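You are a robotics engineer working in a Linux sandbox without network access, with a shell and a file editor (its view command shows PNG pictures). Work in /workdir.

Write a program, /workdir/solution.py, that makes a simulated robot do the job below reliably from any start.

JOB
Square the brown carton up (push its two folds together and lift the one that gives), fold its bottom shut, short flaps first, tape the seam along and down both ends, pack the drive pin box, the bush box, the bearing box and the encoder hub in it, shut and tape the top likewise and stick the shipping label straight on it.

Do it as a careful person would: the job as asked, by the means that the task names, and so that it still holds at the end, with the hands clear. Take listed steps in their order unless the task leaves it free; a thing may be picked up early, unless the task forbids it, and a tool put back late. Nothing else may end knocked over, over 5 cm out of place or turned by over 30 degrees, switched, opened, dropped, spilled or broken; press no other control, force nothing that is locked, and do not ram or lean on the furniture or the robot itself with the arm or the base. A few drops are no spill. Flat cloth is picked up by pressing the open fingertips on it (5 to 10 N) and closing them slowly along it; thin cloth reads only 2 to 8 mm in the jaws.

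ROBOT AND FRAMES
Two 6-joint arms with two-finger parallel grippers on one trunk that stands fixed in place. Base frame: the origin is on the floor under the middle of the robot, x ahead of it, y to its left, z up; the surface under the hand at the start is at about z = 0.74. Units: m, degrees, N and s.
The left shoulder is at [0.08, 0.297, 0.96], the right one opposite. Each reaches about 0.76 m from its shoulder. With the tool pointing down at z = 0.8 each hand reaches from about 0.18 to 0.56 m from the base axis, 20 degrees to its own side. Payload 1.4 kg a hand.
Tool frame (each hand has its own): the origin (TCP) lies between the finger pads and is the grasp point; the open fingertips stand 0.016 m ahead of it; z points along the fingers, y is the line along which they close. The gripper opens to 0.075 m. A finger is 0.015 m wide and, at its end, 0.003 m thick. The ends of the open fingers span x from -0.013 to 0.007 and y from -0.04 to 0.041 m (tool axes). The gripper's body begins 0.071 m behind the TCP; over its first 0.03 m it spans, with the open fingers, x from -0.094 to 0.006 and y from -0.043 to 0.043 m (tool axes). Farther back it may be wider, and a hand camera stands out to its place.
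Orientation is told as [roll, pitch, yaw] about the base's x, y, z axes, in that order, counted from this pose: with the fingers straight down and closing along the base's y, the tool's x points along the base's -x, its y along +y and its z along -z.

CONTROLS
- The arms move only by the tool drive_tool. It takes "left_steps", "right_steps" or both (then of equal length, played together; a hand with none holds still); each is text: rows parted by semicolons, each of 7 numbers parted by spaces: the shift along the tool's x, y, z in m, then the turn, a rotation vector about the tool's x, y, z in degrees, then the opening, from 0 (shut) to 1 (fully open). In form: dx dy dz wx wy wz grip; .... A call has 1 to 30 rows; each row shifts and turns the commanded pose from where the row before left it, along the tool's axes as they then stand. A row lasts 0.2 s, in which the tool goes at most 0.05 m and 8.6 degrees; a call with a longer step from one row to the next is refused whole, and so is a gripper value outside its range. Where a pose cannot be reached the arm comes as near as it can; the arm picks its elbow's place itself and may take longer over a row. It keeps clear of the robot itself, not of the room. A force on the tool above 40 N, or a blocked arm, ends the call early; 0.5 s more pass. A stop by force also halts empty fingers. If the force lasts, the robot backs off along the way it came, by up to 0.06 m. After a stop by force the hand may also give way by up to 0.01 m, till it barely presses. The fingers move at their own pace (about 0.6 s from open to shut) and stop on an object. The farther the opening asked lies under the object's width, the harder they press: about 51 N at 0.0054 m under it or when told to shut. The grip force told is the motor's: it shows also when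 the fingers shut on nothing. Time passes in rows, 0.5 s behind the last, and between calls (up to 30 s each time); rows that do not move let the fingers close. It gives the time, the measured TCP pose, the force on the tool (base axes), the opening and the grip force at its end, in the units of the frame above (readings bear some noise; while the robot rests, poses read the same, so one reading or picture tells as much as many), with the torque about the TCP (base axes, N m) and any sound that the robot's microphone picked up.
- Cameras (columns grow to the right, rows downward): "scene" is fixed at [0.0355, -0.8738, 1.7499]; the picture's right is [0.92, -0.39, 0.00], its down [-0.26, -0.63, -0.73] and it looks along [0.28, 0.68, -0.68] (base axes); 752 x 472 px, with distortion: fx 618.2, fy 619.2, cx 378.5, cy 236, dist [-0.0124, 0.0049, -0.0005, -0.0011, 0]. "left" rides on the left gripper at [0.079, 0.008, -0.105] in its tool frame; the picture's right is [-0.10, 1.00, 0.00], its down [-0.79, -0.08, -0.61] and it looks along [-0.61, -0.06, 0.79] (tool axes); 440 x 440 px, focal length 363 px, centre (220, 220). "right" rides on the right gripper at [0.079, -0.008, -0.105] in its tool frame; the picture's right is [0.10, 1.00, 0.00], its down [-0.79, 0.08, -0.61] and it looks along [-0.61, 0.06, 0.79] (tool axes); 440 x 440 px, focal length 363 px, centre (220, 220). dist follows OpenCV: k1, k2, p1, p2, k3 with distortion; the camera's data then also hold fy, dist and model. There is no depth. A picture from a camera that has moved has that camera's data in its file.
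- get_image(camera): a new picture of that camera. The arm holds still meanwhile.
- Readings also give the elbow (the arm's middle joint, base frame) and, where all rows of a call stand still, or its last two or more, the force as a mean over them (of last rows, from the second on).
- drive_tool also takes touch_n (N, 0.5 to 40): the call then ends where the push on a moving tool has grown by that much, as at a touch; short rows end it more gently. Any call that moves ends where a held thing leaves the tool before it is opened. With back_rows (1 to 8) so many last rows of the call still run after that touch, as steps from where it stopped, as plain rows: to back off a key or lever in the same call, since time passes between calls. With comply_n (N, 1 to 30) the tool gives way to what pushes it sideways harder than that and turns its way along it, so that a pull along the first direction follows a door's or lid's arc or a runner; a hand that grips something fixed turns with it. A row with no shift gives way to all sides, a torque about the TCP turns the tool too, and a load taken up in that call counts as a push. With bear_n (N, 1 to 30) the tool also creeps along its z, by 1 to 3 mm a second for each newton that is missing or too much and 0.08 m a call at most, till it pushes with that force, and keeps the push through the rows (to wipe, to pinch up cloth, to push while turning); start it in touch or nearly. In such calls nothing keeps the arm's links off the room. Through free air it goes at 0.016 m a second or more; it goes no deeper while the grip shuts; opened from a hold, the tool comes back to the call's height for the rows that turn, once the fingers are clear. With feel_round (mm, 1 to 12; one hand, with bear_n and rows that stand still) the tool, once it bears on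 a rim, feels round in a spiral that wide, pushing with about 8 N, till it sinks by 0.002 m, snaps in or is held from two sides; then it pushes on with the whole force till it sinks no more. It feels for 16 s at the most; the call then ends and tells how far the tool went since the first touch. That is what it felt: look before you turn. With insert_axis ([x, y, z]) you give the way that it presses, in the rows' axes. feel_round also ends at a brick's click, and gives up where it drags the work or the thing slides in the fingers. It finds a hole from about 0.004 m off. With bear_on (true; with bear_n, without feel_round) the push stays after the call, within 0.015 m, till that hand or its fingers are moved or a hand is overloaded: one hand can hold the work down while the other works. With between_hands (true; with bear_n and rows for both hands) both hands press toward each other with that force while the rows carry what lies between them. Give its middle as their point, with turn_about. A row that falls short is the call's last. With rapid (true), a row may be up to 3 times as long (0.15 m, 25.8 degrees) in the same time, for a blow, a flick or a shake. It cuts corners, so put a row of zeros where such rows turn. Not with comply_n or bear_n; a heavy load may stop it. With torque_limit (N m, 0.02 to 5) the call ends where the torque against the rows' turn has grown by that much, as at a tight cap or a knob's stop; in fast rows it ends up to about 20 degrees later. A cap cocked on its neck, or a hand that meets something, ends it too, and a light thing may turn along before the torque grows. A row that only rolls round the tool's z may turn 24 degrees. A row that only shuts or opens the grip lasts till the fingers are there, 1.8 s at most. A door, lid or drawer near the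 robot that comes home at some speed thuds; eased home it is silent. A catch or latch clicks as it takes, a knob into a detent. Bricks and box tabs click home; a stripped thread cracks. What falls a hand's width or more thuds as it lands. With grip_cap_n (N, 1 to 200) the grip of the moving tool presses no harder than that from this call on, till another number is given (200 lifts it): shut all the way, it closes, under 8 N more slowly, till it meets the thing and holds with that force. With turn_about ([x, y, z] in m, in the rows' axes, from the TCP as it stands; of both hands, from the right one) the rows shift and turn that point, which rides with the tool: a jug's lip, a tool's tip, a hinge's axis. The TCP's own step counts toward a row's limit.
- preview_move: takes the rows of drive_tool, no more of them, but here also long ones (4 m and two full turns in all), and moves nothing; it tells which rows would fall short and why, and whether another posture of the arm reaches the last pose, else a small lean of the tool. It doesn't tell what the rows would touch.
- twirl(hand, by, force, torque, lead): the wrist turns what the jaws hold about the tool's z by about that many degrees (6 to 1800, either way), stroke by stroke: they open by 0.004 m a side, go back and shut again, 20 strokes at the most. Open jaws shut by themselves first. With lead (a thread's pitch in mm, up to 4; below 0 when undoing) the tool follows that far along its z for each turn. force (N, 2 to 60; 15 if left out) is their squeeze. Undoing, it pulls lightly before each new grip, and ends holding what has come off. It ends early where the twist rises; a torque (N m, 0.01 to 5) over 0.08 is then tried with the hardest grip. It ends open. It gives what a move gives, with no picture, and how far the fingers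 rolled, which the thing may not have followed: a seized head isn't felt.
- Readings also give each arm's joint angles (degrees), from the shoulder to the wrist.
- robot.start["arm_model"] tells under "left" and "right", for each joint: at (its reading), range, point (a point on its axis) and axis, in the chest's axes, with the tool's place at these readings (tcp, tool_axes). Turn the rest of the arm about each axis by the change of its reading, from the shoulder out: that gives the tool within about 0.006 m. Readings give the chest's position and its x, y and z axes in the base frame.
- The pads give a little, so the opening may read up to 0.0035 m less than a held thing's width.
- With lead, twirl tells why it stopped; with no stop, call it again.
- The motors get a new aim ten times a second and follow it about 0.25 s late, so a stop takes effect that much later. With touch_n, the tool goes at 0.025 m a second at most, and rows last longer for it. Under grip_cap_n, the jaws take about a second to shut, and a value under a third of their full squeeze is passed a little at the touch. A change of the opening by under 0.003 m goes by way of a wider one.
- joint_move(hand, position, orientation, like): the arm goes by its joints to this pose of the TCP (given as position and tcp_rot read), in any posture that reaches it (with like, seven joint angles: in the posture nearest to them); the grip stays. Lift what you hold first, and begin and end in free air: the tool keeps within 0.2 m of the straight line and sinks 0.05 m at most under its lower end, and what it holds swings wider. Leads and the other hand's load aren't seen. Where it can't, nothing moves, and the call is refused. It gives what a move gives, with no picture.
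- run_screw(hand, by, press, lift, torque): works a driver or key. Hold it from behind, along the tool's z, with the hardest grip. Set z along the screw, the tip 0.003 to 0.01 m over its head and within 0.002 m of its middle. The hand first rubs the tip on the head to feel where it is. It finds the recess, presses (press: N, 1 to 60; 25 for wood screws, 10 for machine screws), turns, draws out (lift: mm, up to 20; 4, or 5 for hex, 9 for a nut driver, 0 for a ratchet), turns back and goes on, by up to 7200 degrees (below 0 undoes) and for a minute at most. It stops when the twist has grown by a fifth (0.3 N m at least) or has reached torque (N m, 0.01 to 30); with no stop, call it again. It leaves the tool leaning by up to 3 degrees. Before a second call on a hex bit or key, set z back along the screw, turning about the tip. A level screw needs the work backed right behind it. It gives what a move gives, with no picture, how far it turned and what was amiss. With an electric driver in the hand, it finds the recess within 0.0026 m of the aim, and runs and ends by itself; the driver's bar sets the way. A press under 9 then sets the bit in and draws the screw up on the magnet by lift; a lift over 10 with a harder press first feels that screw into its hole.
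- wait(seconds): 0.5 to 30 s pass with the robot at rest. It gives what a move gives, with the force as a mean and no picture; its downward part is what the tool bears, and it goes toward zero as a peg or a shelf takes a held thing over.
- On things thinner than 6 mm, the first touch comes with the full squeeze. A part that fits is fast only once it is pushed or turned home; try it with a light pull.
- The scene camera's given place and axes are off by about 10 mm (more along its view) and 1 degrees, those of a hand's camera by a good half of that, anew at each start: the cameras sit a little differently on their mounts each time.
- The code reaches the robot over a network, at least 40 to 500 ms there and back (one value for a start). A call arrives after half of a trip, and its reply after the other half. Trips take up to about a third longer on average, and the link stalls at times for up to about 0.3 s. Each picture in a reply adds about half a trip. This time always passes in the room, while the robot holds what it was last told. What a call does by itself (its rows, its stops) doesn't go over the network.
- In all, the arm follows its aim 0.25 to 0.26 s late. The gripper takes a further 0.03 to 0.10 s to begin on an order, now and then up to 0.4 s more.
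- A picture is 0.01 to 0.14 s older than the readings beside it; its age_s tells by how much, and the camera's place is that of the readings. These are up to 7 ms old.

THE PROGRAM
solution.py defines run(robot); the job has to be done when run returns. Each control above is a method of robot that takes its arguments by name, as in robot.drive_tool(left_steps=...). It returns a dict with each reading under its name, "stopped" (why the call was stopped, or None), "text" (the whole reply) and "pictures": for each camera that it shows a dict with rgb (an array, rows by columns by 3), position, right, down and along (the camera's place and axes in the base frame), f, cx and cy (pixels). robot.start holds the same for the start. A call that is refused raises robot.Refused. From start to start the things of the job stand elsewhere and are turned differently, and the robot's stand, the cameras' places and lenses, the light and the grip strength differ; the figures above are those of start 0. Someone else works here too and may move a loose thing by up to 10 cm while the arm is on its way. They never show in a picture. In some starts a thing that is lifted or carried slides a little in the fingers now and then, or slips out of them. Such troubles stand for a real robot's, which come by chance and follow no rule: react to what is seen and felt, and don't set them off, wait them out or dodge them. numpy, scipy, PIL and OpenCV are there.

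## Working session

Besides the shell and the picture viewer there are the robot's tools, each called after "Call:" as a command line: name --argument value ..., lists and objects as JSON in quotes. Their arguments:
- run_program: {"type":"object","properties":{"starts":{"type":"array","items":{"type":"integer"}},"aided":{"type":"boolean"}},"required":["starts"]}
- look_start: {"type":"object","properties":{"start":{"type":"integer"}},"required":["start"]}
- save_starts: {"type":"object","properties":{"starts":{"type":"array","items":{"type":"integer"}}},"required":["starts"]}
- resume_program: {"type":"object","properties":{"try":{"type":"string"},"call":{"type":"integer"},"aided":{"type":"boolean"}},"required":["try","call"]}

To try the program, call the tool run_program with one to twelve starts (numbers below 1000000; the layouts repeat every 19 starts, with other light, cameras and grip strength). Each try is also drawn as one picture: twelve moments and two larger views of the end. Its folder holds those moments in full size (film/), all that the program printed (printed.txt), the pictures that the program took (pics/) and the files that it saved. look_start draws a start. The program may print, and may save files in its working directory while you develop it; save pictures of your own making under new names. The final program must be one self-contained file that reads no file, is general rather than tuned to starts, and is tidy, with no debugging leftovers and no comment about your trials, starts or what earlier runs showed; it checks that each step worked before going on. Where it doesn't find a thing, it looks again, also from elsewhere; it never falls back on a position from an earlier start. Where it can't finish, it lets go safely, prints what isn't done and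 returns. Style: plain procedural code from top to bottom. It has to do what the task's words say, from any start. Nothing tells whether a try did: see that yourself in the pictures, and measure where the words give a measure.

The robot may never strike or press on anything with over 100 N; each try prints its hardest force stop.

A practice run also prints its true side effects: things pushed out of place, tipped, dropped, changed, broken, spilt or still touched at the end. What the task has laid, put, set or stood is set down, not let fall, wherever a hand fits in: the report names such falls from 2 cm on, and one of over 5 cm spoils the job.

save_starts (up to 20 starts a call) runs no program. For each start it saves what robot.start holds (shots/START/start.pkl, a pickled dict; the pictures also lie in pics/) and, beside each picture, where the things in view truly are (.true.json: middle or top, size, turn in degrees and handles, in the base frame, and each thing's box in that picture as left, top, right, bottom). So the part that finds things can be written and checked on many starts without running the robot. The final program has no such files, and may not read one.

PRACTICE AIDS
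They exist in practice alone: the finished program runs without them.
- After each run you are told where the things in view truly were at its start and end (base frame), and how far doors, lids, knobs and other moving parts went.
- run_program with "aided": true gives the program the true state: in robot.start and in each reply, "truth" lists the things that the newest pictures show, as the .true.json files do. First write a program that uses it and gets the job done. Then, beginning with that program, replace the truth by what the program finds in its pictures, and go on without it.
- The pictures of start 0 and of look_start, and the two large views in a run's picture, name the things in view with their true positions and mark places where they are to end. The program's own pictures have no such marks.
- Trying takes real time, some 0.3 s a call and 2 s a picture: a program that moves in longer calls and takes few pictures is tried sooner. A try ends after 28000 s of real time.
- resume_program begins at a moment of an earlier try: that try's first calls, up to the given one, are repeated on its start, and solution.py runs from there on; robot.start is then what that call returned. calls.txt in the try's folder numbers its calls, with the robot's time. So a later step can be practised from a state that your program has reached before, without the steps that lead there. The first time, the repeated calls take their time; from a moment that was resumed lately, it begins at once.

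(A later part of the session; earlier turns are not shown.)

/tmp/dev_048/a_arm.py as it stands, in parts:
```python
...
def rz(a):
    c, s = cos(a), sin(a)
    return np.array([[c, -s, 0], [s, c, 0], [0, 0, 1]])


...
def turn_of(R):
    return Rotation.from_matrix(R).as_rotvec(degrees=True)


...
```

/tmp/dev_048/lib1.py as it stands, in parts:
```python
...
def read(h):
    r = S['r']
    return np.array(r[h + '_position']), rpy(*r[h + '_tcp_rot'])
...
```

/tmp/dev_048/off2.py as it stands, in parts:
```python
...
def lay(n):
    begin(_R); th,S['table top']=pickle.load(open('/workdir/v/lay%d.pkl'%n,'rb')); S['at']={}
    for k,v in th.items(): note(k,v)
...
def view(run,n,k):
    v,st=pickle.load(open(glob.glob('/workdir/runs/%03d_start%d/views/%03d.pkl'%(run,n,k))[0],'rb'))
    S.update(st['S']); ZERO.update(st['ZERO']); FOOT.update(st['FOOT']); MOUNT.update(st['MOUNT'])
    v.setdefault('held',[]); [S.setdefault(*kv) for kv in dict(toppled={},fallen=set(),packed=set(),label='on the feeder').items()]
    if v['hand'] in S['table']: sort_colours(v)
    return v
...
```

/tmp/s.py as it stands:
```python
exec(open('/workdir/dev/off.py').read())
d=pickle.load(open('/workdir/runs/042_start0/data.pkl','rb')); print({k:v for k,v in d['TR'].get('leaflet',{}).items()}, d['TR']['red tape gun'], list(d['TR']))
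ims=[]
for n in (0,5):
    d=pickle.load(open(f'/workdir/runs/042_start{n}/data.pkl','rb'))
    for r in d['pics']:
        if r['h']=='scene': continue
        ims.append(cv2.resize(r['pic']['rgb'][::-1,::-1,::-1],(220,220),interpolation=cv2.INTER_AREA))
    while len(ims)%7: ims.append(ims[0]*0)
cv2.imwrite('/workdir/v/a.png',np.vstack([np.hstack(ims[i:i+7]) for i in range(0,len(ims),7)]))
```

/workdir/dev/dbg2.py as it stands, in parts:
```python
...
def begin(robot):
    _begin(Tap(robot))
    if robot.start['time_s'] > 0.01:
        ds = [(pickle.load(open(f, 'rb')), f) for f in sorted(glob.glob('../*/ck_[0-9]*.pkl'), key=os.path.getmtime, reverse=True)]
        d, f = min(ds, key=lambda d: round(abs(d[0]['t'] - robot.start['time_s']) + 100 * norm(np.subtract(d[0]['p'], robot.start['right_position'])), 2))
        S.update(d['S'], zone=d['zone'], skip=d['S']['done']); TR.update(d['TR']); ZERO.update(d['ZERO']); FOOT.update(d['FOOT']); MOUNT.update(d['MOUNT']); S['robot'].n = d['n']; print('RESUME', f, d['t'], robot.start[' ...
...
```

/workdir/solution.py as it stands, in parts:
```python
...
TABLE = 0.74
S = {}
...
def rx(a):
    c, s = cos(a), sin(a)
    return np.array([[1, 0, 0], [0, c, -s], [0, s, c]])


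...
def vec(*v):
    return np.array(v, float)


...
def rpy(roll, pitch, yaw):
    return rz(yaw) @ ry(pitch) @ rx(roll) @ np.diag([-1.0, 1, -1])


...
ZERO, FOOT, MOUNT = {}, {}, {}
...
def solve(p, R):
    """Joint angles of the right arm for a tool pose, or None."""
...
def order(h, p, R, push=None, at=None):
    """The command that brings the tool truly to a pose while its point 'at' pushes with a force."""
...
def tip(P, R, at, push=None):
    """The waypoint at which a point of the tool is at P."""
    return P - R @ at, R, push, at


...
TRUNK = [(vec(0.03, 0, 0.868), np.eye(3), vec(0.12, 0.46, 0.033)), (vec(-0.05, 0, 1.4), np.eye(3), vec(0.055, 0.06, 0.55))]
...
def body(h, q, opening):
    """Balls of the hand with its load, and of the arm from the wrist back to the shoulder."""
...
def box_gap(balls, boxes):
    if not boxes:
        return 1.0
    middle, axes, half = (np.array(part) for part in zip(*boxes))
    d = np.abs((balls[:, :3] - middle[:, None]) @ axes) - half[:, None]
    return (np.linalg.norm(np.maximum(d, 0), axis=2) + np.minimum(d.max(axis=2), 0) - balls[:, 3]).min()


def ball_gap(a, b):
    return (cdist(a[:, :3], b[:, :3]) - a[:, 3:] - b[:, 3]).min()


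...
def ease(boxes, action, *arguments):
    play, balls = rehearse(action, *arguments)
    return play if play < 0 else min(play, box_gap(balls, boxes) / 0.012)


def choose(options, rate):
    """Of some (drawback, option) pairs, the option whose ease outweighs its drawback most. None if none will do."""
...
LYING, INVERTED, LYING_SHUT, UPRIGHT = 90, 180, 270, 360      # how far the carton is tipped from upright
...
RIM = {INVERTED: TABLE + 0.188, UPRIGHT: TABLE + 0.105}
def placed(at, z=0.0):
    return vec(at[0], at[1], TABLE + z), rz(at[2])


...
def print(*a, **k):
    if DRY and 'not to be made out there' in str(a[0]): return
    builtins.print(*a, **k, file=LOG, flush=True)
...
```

View /workdir/v/a.png

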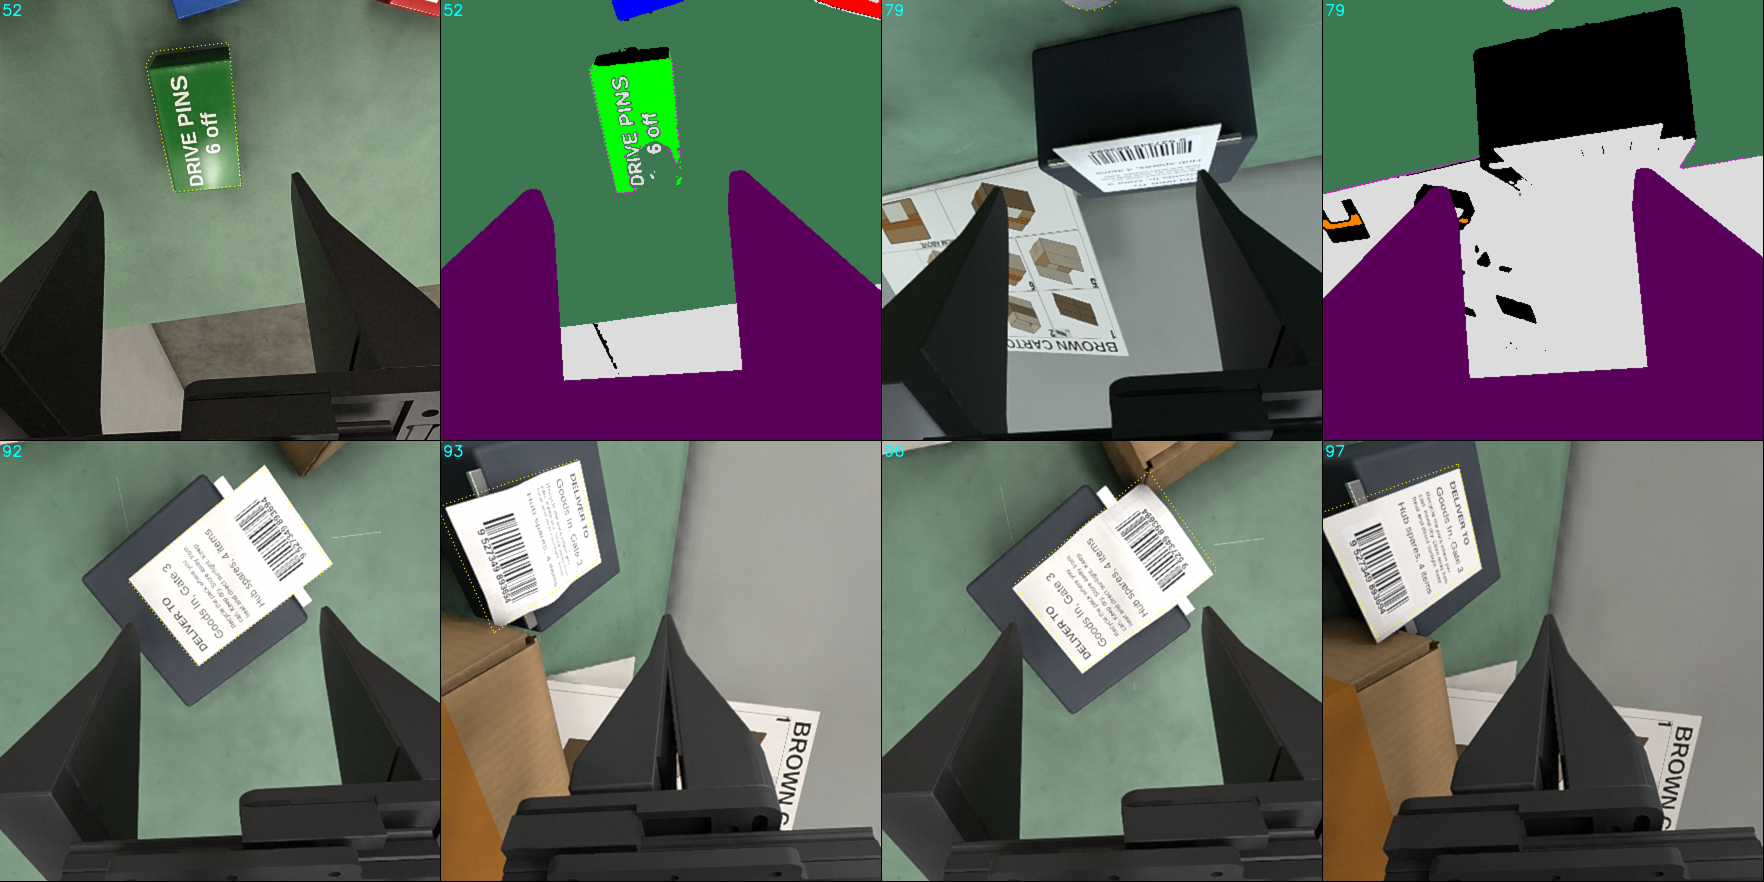

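```bash
cd /workdir; ./G 49 1 "clear_away encoder" 5 130; ./G 49 13 "pack bush" 9 130; ./G 49 5 "pack bearing" 6 200; sed -n '1460p;1547p' solution.py | cut -c1-120; cat > /tmp/q.py <<'EOF'
exec(open('/workdir/dev/off2.py').read())
lay(0)
for run,n,k in ((49,3,115),(49,4,95),(49,5,82),(49,13,90),(47,9,-1)):
    if k<0: continue
    v=view(run,n,k); at=S['at']['carton']; rim=RIM[UPRIGHT]; S['rehearsal']=None
    o, C = placed(at, rim - TABLE); n_,d=C[:,0],C[:,1]
    def back(off, force=0, pitch=None):
        return tip(o - 0.036 * Z + 0.022 * d - (0.089 + off) * n_, C @ rx(38) @ rpy(0, pitch, 0), vec(-0.01, 0, 0.016), force * n_)
    usual = choose([(abs(p + 53) / 25, p) for p in (-53, -58, -47, -42)], lambda p: ease([], go, None, back(0.02, 0, p)))
    p,R=order('right',*back(0.02,0,usual)); q=solve(p,R); 
    keep=FOOT['right']; FOOT['right']=(0*Z,np.eye(3)); hand,arm=body('right',q,1); FOOT['right']=keep
    print(n,v['at'],at[:3],usual,q.round(),'cam',hand[-1].round(3),'gaps',round(box_gap(hand,TRUNK),3),round(box_gap(arm[:3],TRUNK),3),round(ball_gap(hand,arm[10:]),3),'wrist',arm[:3,:3].round(2).tolist())
EOF
OMP_NUM_THREADS=1 timeout 100 python3 /tmp/q.py; ls runs/049_start15/film; sed -n '152,172p' runs/049_start15/calls.txt | tr '\n' ';'
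```

```text
== clear_away encoder hub t137 cpu22 call 61
 see encoder hub [19] ok [ 0.299  0.071 -0.768] moved (-1,0,-0) err (1,-1,0) 52/0 
clear away: the fingers missed the encoder hub
 see encoder hub [20] ok [ 0.394  0.085 -3.297] moved (95,14,-3) err (2,-1,0) 31/2 
 see encoder hub [21] NO [ 0.394  0.085 -3.297] moved (0,0,0) err (2,-1,0) 5/1 
== pack bush box t702 cpu52 call 362
 see bush box [63] ok [ 0.337  0.151 97.182] moved (-1,-1,-0) err (-6,1,0) 84/0 
 see bush box [64] ok [ 0.319 -0.022 30.152] moved (-1,3,0) err (-5,1,0) 86/0 
 see bush box [65] ok [ 0.318 -0.024 29.997] moved (-1,-2,-0) err (-6,-1,-0) 78/0 
pack: the fingers missed the bush box
 see carton [66, 67] ok [ 0.375 -0.277 10.367] moved (-0,-0,-0) err (-4,-1,-1) 260/26 0.016 [88, 100, 100, 90, 90, 1, 1, 1, 0] wal
 see bush box [68] ok [ 0.402 -0.062 31.087] moved (85,-38,1) err (-4,-0,0) 39/0 
 see bush box [69] ok [ 0.401 -0.063 31.053] moved (-1,-1,-0) err (-5,-1,0) 78/0 
 still [70] 0.017 err (-4,-1,-1)
== pack bearing box t740 cpu49 call 381
 see bearing box [64] ok [0.233 0.018 6.878] moved (0,-2,0) err (-4,-2,-0) 85/0 
 >> call 387 reach_down:1203 right hand out of reach: row 2 (row 2: the arm would meet the robot's body; short by 0.003 m and 0.0 degrees)
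pack: a move fell short
 see carton [65, 66] ok [ 0.375 -0.277  9.218] moved (-2,1,-0) err (-4,0,0) 258/23 0.032 [88, 100, 100, 90, 90, 3, -1, 2, -1] wall 88 bot 90,91,90,90 top 0,0,1,0
 see bearing box [67] ok [0.233 0.018 7.027] moved (-0,-0,0) err (-4,-2,0) 79/0 
    travel(left=clamp('left', start + 0.03 * Z, at[2], first, 0.06), opening=1)
    go(flap('left', 0, 0.021), back(0.02))
3 still_there:2113 [ 0.416 -0.177 27.22 ] -53 [-11.  10. 170. -41.  41.  -2.] cam [ 0.167 -0.286  0.808  0.02 ] gaps 0.012 0.045 0.073 wrist [[0.28, -0.34, 0.96], [0.24, -0.33, 0.97], [0.19, -0.32, 0.98]]
4 still_there:2113 [ 0.422 -0.178 27.519] -53 [-12.  13. 166. -35.  39.  -0.] cam [ 0.167 -0.284  0.811  0.02 ] gaps 0.009 0.051 0.076 wrist [[0.3, -0.35, 0.95], [0.26, -0.34, 0.97], [0.2, -0.33, 0.97]]
5 look_at:960 [ 0.43  -0.182 28.711] -53 [-14.  13. 162. -31.  35.  -4.] cam [ 0.182 -0.296  0.814  0.02 ] gaps 0.018 0.062 0.083 wrist [[0.31, -0.36, 0.96], [0.27, -0.35, 0.97], [0.21, -0.34, 0.98]]
13 still_there:2113 [ 0.427 -0.178 28.818] -53 [-13.  12. 165. -35.  37.  -3.] cam [ 0.179 -0.292  0.811  0.02 ] gaps 0.018 0.056 0.083 wrist [[0.3, -0.36, 0.96], [0.26, -0.35, 0.97], [0.21, -0.33, 0.98]]
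00_0s.png
01_18s.png
02_46s.png
03_66s.png
04_94s.png
05_129s.png
06_161s.png
07_195s.png
08_243s.png
09_293s.png
10_367s.png
11_413s.png
152 263.0 s drive_tool;153 267.9 s drive_tool;154 268.9 s wait;155 269.0 s get_image;156 270.1 s wait;157 270.2 s get_image;158 271.3 s drive_tool;159 273.0 s drive_tool;160 278.4 s drive_tool;161 280.2 s drive_tool;162 282.0 s drive_tool;163 282.9 s drive_tool;164 286.7 s drive_tool;165 287.8 s wait;166 287.8 s get_image;167 293.4 s drive_tool;168 294.4 s wait;169 294.5 s get_image;170 305.6 s drive_tool;171 306.4 s joint_move;172 307.6 s drive_tool;8:- hand (tool frame): fingertip z=+.016 x[-.01,.006] 3mm thick; straight edge x=+.006; hypotenuse to (-.055,-.035),(-.10,-.06); finger outer thickness .008 at z=-.015, .03 at z=-.06; body z[-.095,-.07] x[-.1,0] y+-.045; motor cyl r.03 at x=-.044 z[-.2,-.095]; camera cube .025 at (.085,0,-.12); J5 m
```

```bash
cd /workdir; ./V 49 15 - 4 0.9 0 31 32 33 34 > /dev/null
```

```text
(no output)
```

View /workdir/v/a.png

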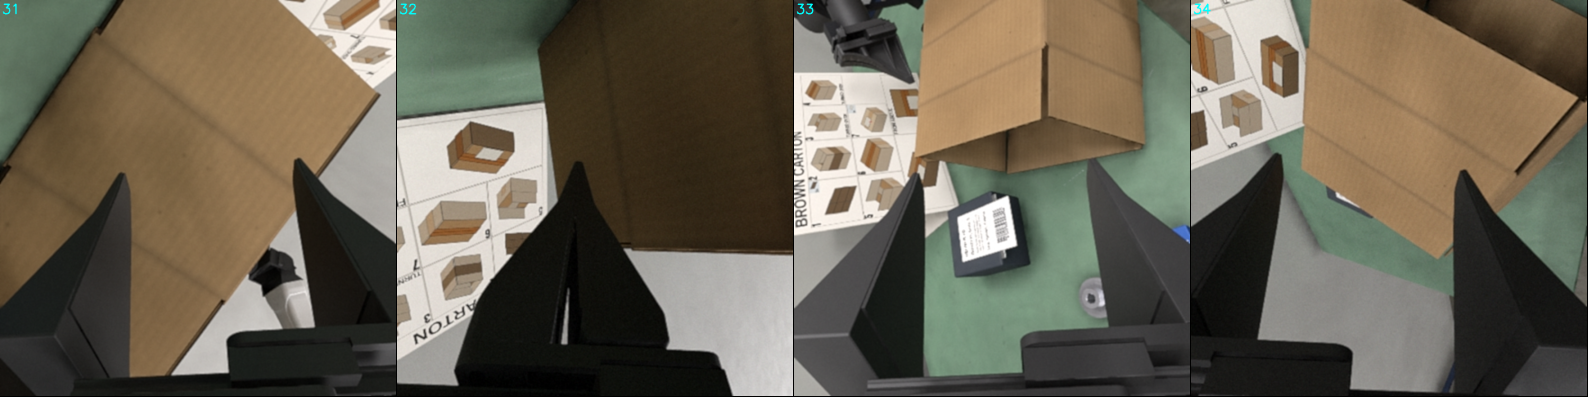

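```bash
cd /workdir; cat > dev/x2.py <<'EOF'


def run(robot):
    begin(robot)
    out = open('log.txt', 'w')
    travel = None
    def probe(h, R, P, at, d, tag):
        a, b = (P + 0.08 * -d - R @ at, R), (P + 0.06 * d - R @ at, R)
        rows, last = [], S['sent'][h]
        for p, Rr in ((a[0] + 0.05 * Z + 0.03 * X, R), a, b):
            rows.append('%.6f %.6f %.6f %.4f %.4f %.4f 1' % (*(last[1].T @ (p - last[0])), *turn_of(last[1].T @ Rr))); last = (p, Rr)
        try: t = robot.preview_move(**{h + '_steps': '; '.join(rows)})['text']
        except robot.Refused as e: t = str(e)
        m = re.findall(r'row (\d+): ([^;]*); short by ([\d.]+)', t)
        s = ''
        if m and m[0][0] == '3':
            p = b[0] - float(m[0][2]) * d; q = solve(p, R)
            if q is not None:
                hand, arm = body(h, q, 1); s = 'stop at %s gaps %.3f %.3f %.3f' % ((p + R @ at).round(3), box_gap(hand, TRUNK), box_gap(arm[:3], TRUNK), ball_gap(hand, arm[10:]))
        print(tag, [(r, w[14:40], v) for r, w, v in m] or t[:80], s, file=out, flush=True)
    cam = vec(0.086, 0, -0.118)
    for pitch in (-53, -42):
        for z in (0.79, 0.81, 0.83, 0.86, 0.89, 0.91, 0.93):
            probe('right', rz(28) @ rx(38) @ rpy(0, pitch, 0), vec(0.17, -0.29, z), cam, -X, 'back %d %.2f' % (pitch, z))
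    for yaw in (0, 40):
        for z in (0.87, 0.9, 0.92, 0.94, 0.96):
            probe('right', rpy(0, 0, yaw), vec(0.16, -0.02, z), cam, -X, 'down %d %.2f' % (yaw, z))
    for z in (0.76, 0.8, 0.84):
        probe('right', rpy(0, 0, 90), vec(0.2, -0.05, z), 0 * Z, -X, 'side %.2f' % z)
EOF
./B dev/x2.py
```

```text
(no output)
```

Call:
run_program --starts '[3]' --aided true

```text
start 3: the program ran to its end; ended at 3 s after 27 calls; force stops 0; side effects: none; picture: runs/050_start3/film.png
truly, at the start (base frame, m): drive pin box middle [0.607, 0.274, 0.755], turned 180.0 degrees; brown carton inside top [0.43, -0.065, 0.828], turned -90.0 degrees; bush box middle [0.414, 0.202, 0.755], turned 102.0 degrees; bearing box middle [0.325, 0.144, 0.75], turned -97.0 degrees; encoder hub middle [0.513, 0.11, 0.753], turned 0.0 degrees; shipping label middle [0.59, 0.18, 0.815], turned -90.0 degrees; brown carton front bottom flap middle [0.381, -0.065, 0.742], turned to 0.0 degrees (shut 90.0, open 0.0); brown carton left bottom flap middle [0.385, -0.03, 0.749], turned to 0.0 degrees (shut 90.0, open 0.0); brown carton back bottom flap middle [0.381, -0.235, 0.752], turned to 0.0 degrees (shut 90.0, open 0.0); brown carton left wall middle [0.475, -0.03, 0.749], turned to 2.0 degrees (shut 90.0, open 0.0); brown carton right bottom flap middle [0.385, -0.27, 0.745], turned to -0.0 degrees (shut 90.0, open 0.0); brown carton back wall middle [0.475, -0.235, 0.752], turned to 178.0 degrees (shut 90.0, open 0.0); brown carton right wall middle [0.475, -0.27, 0.745], turned to 2.0 degrees (shut 90.0, open 0.0); brown carton left top flap middle [0.565, -0.03, 0.749], turned to 0.0 degrees (shut 90.0, open 0.0); brown carton front top flap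 middle [0.569, -0.065, 0.742], turned to 0.0 degrees (shut 90.0, open 0.0); brown carton back top flap middle [0.569, -0.235, 0.752], turned to 0.0 degrees (shut 90.0, open 0.0)
truly, at the end (base frame, m): drive pin box middle [0.607, 0.274, 0.755], turned 180.0 degrees; brown carton inside top [0.43, -0.065, 0.828], turned -90.0 degrees; bush box middle [0.414, 0.202, 0.755], turned 102.0 degrees; bearing box middle [0.325, 0.144, 0.75], turned -97.0 degrees; encoder hub middle [0.513, 0.11, 0.753], turned 0.0 degrees; shipping label middle [0.59, 0.18, 0.815], turned -90.0 degrees; brown carton front bottom flap middle [0.381, -0.065, 0.742], turned to 0.0 degrees (shut 90.0, open 0.0); brown carton left bottom flap middle [0.385, -0.03, 0.749], turned to 0.0 degrees (shut 90.0, open 0.0); brown carton back bottom flap middle [0.381, -0.235, 0.752], turned to 0.0 degrees (shut 90.0, open 0.0); brown carton left wall middle [0.475, -0.03, 0.749], turned to 2.0 degrees (shut 90.0, open 0.0); brown carton right bottom flap middle [0.385, -0.27, 0.745], turned to -0.0 degrees (shut 90.0, open 0.0); brown carton back wall middle [0.475, -0.235, 0.752], turned to 178.0 degrees (shut 90.0, open 0.0); brown carton right wall middle [0.475, -0.27, 0.745], turned to 2.0 degrees (shut 90.0, open 0.0); brown carton left top flap middle [0.565, -0.03, 0.749], turned to 0.0 degrees (shut 90.0, open 0.0); brown carton front top flap middle [0.569, -0.065, 0.742], turned to 0.0 degrees (shut 90.0, open 0.0); brown carton back top flap middle [0.569, -0.235, 0.752], turned to 0.0 degrees (shut 90.0, open 0.0)
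truly, parts that move: brown carton front bottom flap turns from 90 (shut) to 0 (open) degrees: 0 at the start, 0 to 0 on the way, 0 at the end; brown carton left bottom flap turns from 90 (shut) to 0 (open) degrees: 0 at the start, 0 to 0 on the way, 0 at the end; brown carton back bottom flap turns from 90 (shut) to 0 (open) degrees: 0 at the start, 0 to 0 on the way, 0 at the end; brown carton left wall turns from 90 (shut) to 0 (open) degrees: 2 at the start, 2 to 2 on the way, 2 at the end; brown carton right bottom flap turns from 90 (shut) to 0 (open) degrees: -0 at the start, -0 to -0 on the way, -0 at the end; brown carton back wall turns from 90 (shut) to 0 (open) degrees: 178 at the start, 178 to 178 on the way, 178 at the end; brown carton right wall turns from 90 (shut) to 0 (open) degrees: 2 at the start, 2 to 2 on the way, 2 at the end; brown carton left top flap turns from 90 (shut) to 0 (open) degrees: 0 at the start, 0 to 0 on the way, 0 at the end
```

```bash
cd /workdir; cat runs/050_start3/log.txt | cut -c1-170
```

```text
back -53 0.79 [('3', "meet the robot's body", '0.066')] stop at [ 0.176 -0.29   0.79 ] gaps 0.032 0.039 0.093
back -53 0.81 [('3', "meet the robot's body", '0.069')] stop at [ 0.179 -0.29   0.81 ] gaps 0.018 0.055 0.084
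back -53 0.83 [('3', "meet the robot's body", '0.07')] stop at [ 0.18 -0.29  0.83] gaps 0.010 0.072 0.071
back -53 0.86 [('3', "meet the robot's body", '0.07')] stop at [ 0.18 -0.29  0.86] gaps 0.010 0.098 0.053
back -53 0.89 [('3', "meet the robot's body", '0.007')] stop at [ 0.117 -0.29   0.89 ] gaps -0.031 0.118 -0.014
back -53 0.91 [('3', "meet the robot's body", '0.015')] stop at [ 0.125 -0.29   0.91 ] gaps -0.011 0.139 -0.015
back -53 0.93 [('3', "meet the robot's body", '0.028')] stop at [ 0.138 -0.29   0.93 ] gaps 0.009 0.159 -0.003
back -42 0.79 [('3', "meet the robot's body", '0.066')] stop at [ 0.176 -0.29   0.79 ] gaps 0.032 0.063 0.097
back -42 0.81 [('3', "meet the robot's body", '0.07')] stop at [ 0.18 -0.29  0.81] gaps 0.019 0.078 0.084
back -42 0.83 [('3', "meet the robot's body", '0.07')] stop at [ 0.18 -0.29  0.83] gaps 0.010 0.091 0.070
back -42 0.86 [('3', "meet the robot's body", '0.07')] stop at [ 0.18 -0.29  0.86] gaps 0.010 0.114 0.052
back -42 0.89 [('3', "meet the robot's body", '0.009')] stop at [ 0.119 -0.29   0.89 ] gaps -0.031 0.120 -0.014
back -42 0.91 [('3', "meet the robot's body", '0.013')] stop at [ 0.123 -0.29   0.91 ] gaps -0.011 0.140 -0.019
back -42 0.93 [('3', "meet the robot's body", '0.026')] stop at [ 0.136 -0.29   0.93 ] gaps 0.009 0.162 -0.006
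down 0 0.87 [('3', "meet the robot's body", '0.067')] stop at [ 0.167 -0.02   0.87 ] gaps -0.003 0.135 0.215
down 0 0.90 every row is in reach 
down 0 0.92 every row is in reach 
down 0 0.94 every row is in reach 
down 0 0.96 every row is in reach 
down 40 0.87 [('3', "meet the robot's body", '0.067')] stop at [ 0.167 -0.02   0.87 ] gaps -0.003 0.110 0.199
down 40 0.90 [('3', "meet the robot's body", '0.044')] stop at [ 0.144 -0.02   0.9  ] gaps -0.021 0.092 0.187
down 40 0.92 [('3', "meet the robot's body", '0.044')] stop at [ 0.144 -0.02   0.92 ] gaps -0.001 0.100 0.179
down 40 0.94 [('3', "meet the robot's body", '0.038')] stop at [ 0.138 -0.02   0.94 ] gaps 0.006 0.105 0.172
down 40 0.96 [('3', "meet the robot's body", '0.033')] stop at [ 0.133 -0.02   0.96 ] gaps 0.001 0.114 0.165
side 0.76 [('3', "meet the robot's body", '0.088')] stop at [ 0.228 -0.05   0.76 ] gaps 0.014 0.073 0.155
side 0.80 [('3', "meet the robot's body", '0.088')] stop at [ 0.228 -0.05   0.8  ] gaps 0.010 0.088 0.151
side 0.84 [('3', "meet the robot's body", '0.072')] stop at [ 0.212 -0.05   0.84 ] gaps -0.002 0.100 0.134
```

```bash
cd /workdir; ls; wc -l dev/*.py; cat B; cat dev/a_arm.py
```

```text
B
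D
DD
G
L
M
V
dev
dry.py
kin.py
mk.sh
mont.py
pics
rect.py
runs
runs_dry
shots
solution.py
start0
v
   331 dev/a_arm.py
   158 dev/b_room.py
    27 dev/c1.py
    41 dev/c2.py
    39 dev/c3.py
    27 dev/c4.py
    12 dev/c5.py
    11 dev/c6.py
    84 dev/cal.py
    56 dev/cal2.py
     7 dev/cam.py
    63 dev/clear.py
    55 dev/col.py
   303 dev/d_see.py
    90 dev/dbg.py
   124 dev/dbg2.py
    19 dev/e1.py
    18 dev/e2.py
    21 dev/e3.py
    24 dev/e4.py
    32 dev/e5.py
     8 dev/e6.py
    25 dev/e7.py
    34 dev/e8.py
    30 dev/e9.py
   358 dev/e_things.py
    13 dev/ed.py
    46 dev/f1.py
    19 dev/f10.py
    16 dev/f11.py
    21 dev/f12.py
    49 dev/f13.py
    19 dev/f2.py
    28 dev/f3.py
     7 dev/f4.py
    22 dev/f5.py
    26 dev/f6.py
    18 dev/f7.py
    15 dev/f8.py
    19 dev/f9.py
   191 dev/f_hold.py
    21 dev/g1.py
    15 dev/g2.py
   333 dev/g_carton.py
     9 dev/gun.py
   355 dev/h_job.py
    13 dev/id.py
    27 dev/id2.py
     7 dev/id3.py
    20 dev/id4.py
    40 dev/id5.py
    53 dev/id6.py
    12 dev/id7.py
    16 dev/k1.py
    10 dev/k10.py
    15 dev/k2.py
     9 dev/k3.py
    11 dev/k4.py
     5 dev/k5.py
    11 dev/k6.py
     7 dev/k7.py
    16 dev/k8.py
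    12 dev/k9.py
    49 dev/kin.py
    59 dev/lib0.py
    76 dev/lib1.py
    12 dev/lint.py
    37 dev/off.py
    42 dev/off2.py
    21 dev/p1.py
    91 dev/p2.py
   143 dev/p3.py
    83 dev/p3x.py
     9 dev/plot.py
    12 dev/rect.py
    18 dev/s1.py
    26 dev/scan.py
    12 dev/t.py
    23 dev/t1.py
    11 dev/t2.py
     7 dev/t3.py
     6 dev/truth.py
    17 dev/v3.py
    15 dev/view.py
    12 dev/vz.py
    25 dev/x1.py
    29 dev/x2.py
  4358 total
#!/bin/bash
cd /workdir; ./mk.sh dev/a_arm.py dev/b_room.py dev/d_see.py dev/e_things.py dev/f_hold.py dev/g_carton.py dev/h_job.py "$@"
import re

import numpy as np
import cv2
from scipy.spatial.distance import cdist
from scipy.spatial.transform import Rotation

HANDS = ('left', 'right')
X, Y, Z = np.eye(3)
TABLE = 0.74
S = {}


class Failed(Exception):
    pass


def check(holds, trouble):
    if not holds and S['rehearsal'] is None:
        raise Failed(trouble)


# ---------------------------------------------------------------- geometry

def sin(a):
    return np.sin(np.radians(a))


def cos(a):
    return np.cos(np.radians(a))


def rx(a):
    c, s = cos(a), sin(a)
    return np.array([[1, 0, 0], [0, c, -s], [0, s, c]])


def ry(a):
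    c, s = cos(a), sin(a)
    return np.array([[c, 0, s], [0, 1, 0], [-s, 0, c]])


def rz(a):
    c, s = cos(a), sin(a)
    return np.array([[c, -s, 0], [s, c, 0], [0, 0, 1]])


def vec(*v):
    return np.array(v, float)


def norm(v):
    return float(np.linalg.norm(v))


def unit(v):
    return np.asarray(v, float) / norm(v)


def cross(a, b):
    return np.array([a[1] * b[2] - a[2] * b[1], a[2] * b[0] - a[0] * b[2], a[0] * b[1] - a[1] * b[0]])


def wrap(a, period=360):
    return (a + period / 2) % period - period / 2


def turn(v):
    """Rotation matrix of a rotation vector in degrees."""
    return cv2.Rodrigues(np.radians(np.asarray(v, float)))[0]


def turn_of(R):
    return Rotation.from_matrix(R).as_rotvec(degrees=True)


def frame(z, x=None, y=None):
    z = unit(z)
    if x is None:
        x = cross(y, z)
    x = unit(x - z * np.dot(x, z))
    return np.column_stack([x, cross(z, x), z])


def rpy(roll, pitch, yaw):
    return rz(yaw) @ ry(pitch) @ rx(roll) @ np.diag([-1.0, 1, -1])


def between(a, b, t):
    return a[0] + (b[0] - a[0]) * t, a[1] @ turn(turn_of(a[1].T @ b[1]) * t)


# ---------------------------------------------------------------- arm model
# The left arm is worked out as the mirror image of the right one.

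LIMITS = np.array([[-148, 173], [-88, 118], [25, 175], [-88, 88], [2, 178], [-118, 118]], float)
SIDE = {'left': np.diag([1.0, -1, 1]), 'right': np.eye(3)}
ROOT = vec(0.06, -0.3, 0.96)
FLANGE = np.array([[0, 0, 1.0], [0, 1, 0], [-1, 0, 0]])
# What calibration finds: the zero errors of the joints, the shift and tilt of each arm's foot, each camera's mount.
ZERO, FOOT, MOUNT = {}, {}, {}
FLEX = vec(0, 0.03, 0.02, 0.43, 0.58, 0.61)     # degrees per N m, beyond the motors
PLAY = vec(0, 0.09, 0, 0.12, 0.13, 0.18)        # degrees
SOFT = vec(0.1, 0.1, 0.2, 4.6, 5.7, 5.7)        # degrees per N m, of the servos


def set_errors(h, e):
    """e: joint zeros (degrees), shift (mm) and tilt of the foot, shift and turn of the camera."""
    s = SIDE[h][1, 1]
    ZERO[h] = e[:6]
    FOOT[h] = e[6:9] / 1000, rx(e[9]) @ ry(e[10])
    MOUNT[h] = (vec(0.079, -0.008 * s, -0.105) + e[11:14] / 1000,
                frame(vec(-0.609, 0.06 * s, 0.791), x=vec(0.097 * s, 0.995, 0)) @ turn(e[14:17]))


def chain(q):
    """Tool pose, and origins and axes of the joints, of the right arm."""
    R1 = rz(q[0])
    p2 = ROOT + 0.02 * R1[:, 0]
    p3 = p2 + R1 @ ry(q[1])[:, 2] * 0.264
    p4 = p3 + R1 @ ry(q[1] + q[2] - 90) @ vec(0.245, 0, 0.06)
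    R4 = R1 @ ry(q[1] + q[2] + q[3] - 90)
    p5 = p4 + 0.074 * R4[:, 0]
    R6 = R4 @ rz(90 - q[4]) @ rx(q[5])
    origins = np.array([ROOT, p2, p3, p4, p5, p5])
    axes = np.array([Z, R1[:, 1], R1[:, 1], R1[:, 1], -R4[:, 2], R6[:, 0]])
    return p5 + R6 @ vec(0.1663, 0, -0.044), R6 @ FLANGE, origins, axes


def solve(p, R):
    """Joint angles of the right arm for a tool pose, or None."""
    w = p - R @ vec(0.044, 0, 0.1663) - ROOT
    q1 = np.degrees(np.arctan2(w[1], w[0]))
    Q = rz(-q1) @ R @ FLANGE.T
    swing = np.degrees(np.arcsin(np.clip(Q[1, 0], -1, 1)))
    pitch = np.arctan2(-Q[2, 0], Q[0, 0])
    rest = rz(-swing) @ ry(-np.degrees(pitch)) @ Q
    r, z = np.hypot(w[0], w[1]) - 0.02 - 0.074 * np.cos(pitch), w[2] + 0.074 * np.sin(pitch)
    upper, fore = 0.264, np.hypot(0.245, 0.06)
    c = (r * r + z * z - upper ** 2 - fore ** 2) / (2 * upper * fore)
    if abs(c) > 1:
        return None
    bend = np.arccos(c)
    q2 = np.degrees(np.arctan2(r, z) - np.arctan2(fore * np.sin(bend), upper + fore * c))
    q3 = np.degrees(bend + np.arctan2(0.06, 0.245))
    return vec(q1, q2, q3, np.degrees(pitch) - q2 - q3 + 90, 90 - swing,
               np.degrees(np.arctan2(rest[2, 1], rest[1, 1])))


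def mirror(h, p, R):
    return SIDE[h] @ p, SIDE[h] @ R @ SIDE[h]


def fk(h, q):
    """True tool pose for true joint angles."""
    p, R = chain(q)[:2]
    shift, tilt = FOOT[h]
    return mirror(h, ROOT + shift + tilt @ (p - ROOT), tilt @ R)


def ik(h, p, R):
    p, R = mirror(h, p, R)
    shift, tilt = FOOT[h]
    return solve(ROOT + tilt.T @ (p - ROOT - shift), tilt.T @ R)


def margin(h, p, R):
    """Degrees that the joints keep from their limits at a pose."""
    q = ik(h, p, R)
    if q is None:
        return -99.0
    q = q - ZERO[h]
    return min((q - LIMITS[:, 0]).min(), (LIMITS[:, 1] - q).min())


def torques(h, q, force=None, at=None):
    """Joint torques from the arm's own weight, and from its load and an outer force at a tool point."""
    p, R, origins, axes = chain(q)

    def of(F, P):
        return (np.cross(P - origins, F) * axes).sum(1)

    masses = ((1.24, origins[1:3].mean(0), 2), (0.85, origins[2:4].mean(0), 3),
              (0.46, origins[4] - 0.055 * axes[4], 4), (0.35, origins[4], 5), (0.6, p + R @ vec(-0.04, 0, -0.1), 6))
    own = sum(of(-9.81 * m * Z, c) * (np.arange(6) < n) for m, c, n in masses)
    weight, centre = S['load'][h]
    load = of(-weight * Z, p + R @ SIDE[h] @ centre)
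    return own, load, 0 * load if force is None else of(SIDE[h] @ force, p + R @ SIDE[h] @ at)


def slack(torque):
    return FLEX * torque + PLAY * np.tanh(torque / 0.05)


def reading(h):
    return np.array(S['reply'][h + '_position'], float), rpy(*S['reply'][h + '_tcp_rot'])


def joints(h):
    q = solve(*mirror(h, *reading(h)))
    told = np.array(S['reply'][h + '_joint angles'])[[0, 1, 3, 4, 5, 6]]
    return told if q is None or np.abs(q - told).max() > 3 else q


def bent_joints(h):
    """Joint angles with what the links yield under the present load."""
    q = joints(h)
    own, load, _ = torques(h, q)
    sent = solve(*mirror(h, *S['sent'][h]))
    if sent is not None:
        give = (q - sent)[3:]
        bent = np.sign(give) * np.maximum(np.abs(give) - 0.5, 0) / SOFT[3:]
        load[3:] = np.where(np.abs(bent - load[3:]) < 0.2, load[3:], bent)
    return q + slack(own + load)


def pose(h):
    """Where the tool truly is."""
    return fk(h, bent_joints(h) + ZERO[h])


def point(h, at):
    p, R = pose(h)
    return p + R @ at


def order(h, p, R, push=None, at=None):
    """The command that brings the tool truly to a pose while its point 'at' pushes with a force."""
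    q = ik(h, p, R)
    if q is None:
        raise Failed('a pose is out of reach of the %s arm' % h)
    own, load, outer = torques(h, q, None if push is None else -push, at)
    return mirror(h, *chain(q - ZERO[h] - slack(own + load + outer) - SOFT * (load + outer))[:2])


# ---------------------------------------------------------------- moving

def begin(robot):
    S.update(robot=robot, reply=robot.start, rehearsal=None, room={}, load={}, held={}, holding={}, grasp={},
             toppled={}, fallen=set(), packed=set(), label='on the feeder')
    for h in HANDS:
        set_errors(h, np.zeros(17))
        bear(h, None)
    S['sent'] = {h: reading(h) for h in HANDS}
    S['goal'] = {h: pose(h) for h in HANDS}
    S['grip'] = {h: min(1.0, gap(h) / 0.075) for h in HANDS}


def bear(h, name, weight=0.0, centre=0 * Z, balls=np.zeros((0, 4))):
    """Notes what a hand holds: its weight, its middle and its bulk in the tool's axes."""
    S['holding'][h], S['load'][h], S['held'][h] = name, (weight, centre), balls


def gap(h):
    return S['reply'][h + '_finger_gap']


def resync(h):
    """After a stop, give the arm an absolute command again: the pose where it stands."""
    S['sent'][h] = reading(h)
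    S['goal'][h] = pose(h)
    r = S['reply']
    try:
        S['reply'] = S['robot'].joint_move(hand=h, position=list(r[h + '_position']), like=list(r[h + '_joint angles']),
                                           orientation=list(r[h + '_tcp_rot']))
    except S['robot'].Refused as e:
        print(e)


def drive(paths, grips=None, step=0.04, swing=7.0, hold=0, restarts=3):
    """Lead the hands through equally many waypoints (p, R) or (p, R, push, at)."""
    grips = {h: (grips or {}).get(h, S['grip'][h]) for h in paths}
    if S['rehearsal'] is not None:
        return imagine(paths, grips)
    last = {h: S['sent'][h] for h in paths}
    rows = []
    for k, points in enumerate(zip(*paths.values())):
        aim = {h: order(h, *w) for h, w in zip(paths, points)}
        n = int(max(max(norm(aim[h][0] - last[h][0]) / step, norm(turn_of(last[h][1].T @ aim[h][1])) / swing)
                    for h in paths)) + 1
        rows += [(k, {h: between(last[h], aim[h], (i + 1) / n) for h in paths}) for i in range(n)]
        last = aim
    rows += rows[-1:] * hold
    for first in range(0, len(rows), 30):
        lines = {h: [] for h in paths}
        for _, row in rows[first:first + 30]:
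            for h, (p, R) in row.items():
                p0, R0 = S['sent'][h]
                lines[h].append('%.6f %.6f %.6f %.4f %.4f %.4f %.4f' % (*(R0.T @ (p - p0)), *turn_of(R0.T @ R), grips[h]))
                S['sent'][h], S['grip'][h] = (p, R), grips[h]
        S['reply'] = S['robot'].drive_tool(**{h + '_steps': '; '.join(lines[h]) for h in paths})
        if S['reply']['stopped'] or 'short' in S['reply']['text']:
            trouble = S['reply']['stopped'] or 'a move fell short'
            for h in paths:
                resync(h)
            flap_lost = re.search(r'row (\d+) \((\w+) hand\): the held thing left', trouble)
            if not (restarts and flap_lost and S['holding'][flap_lost[2]] is None):
                raise Failed(trouble)
            k = rows[min(first + int(flap_lost[1]), len(rows)) - 1][0]
            return drive({h: paths[h][k:] for h in paths}, grips, step, swing, hold, restarts - 1)
    for h in paths:
        S['goal'][h] = paths[h][-1][:2]


def go(left=None, right=None, grips=None, **options):
    """Straight move of one or both hands."""
    aim = {h: w for h, w in zip(HANDS, (left, right)) if w is not None}
    drive({h: [w] for h, w in aim.items()}, grips, **options)


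def both(path_of, **options):
    drive({h: path_of(h) for h in HANDS}, **options)


def tip(P, R, at, push=None):
    """The waypoint at which a point of the tool is at P."""
    return P - R @ at, R, push, at


def shifted(w, by):
    return w[0] + by, w[1]


def grip(h, opening):
    S['grip'][h] = opening
    if S['rehearsal'] is None:
        S['reply'] = S['robot'].drive_tool(**{h + '_steps': '0 0 0 0 0 0 %.4f' % opening})


def pause(seconds=0.5):
    S['reply'] = S['robot'].wait(seconds=seconds)
```

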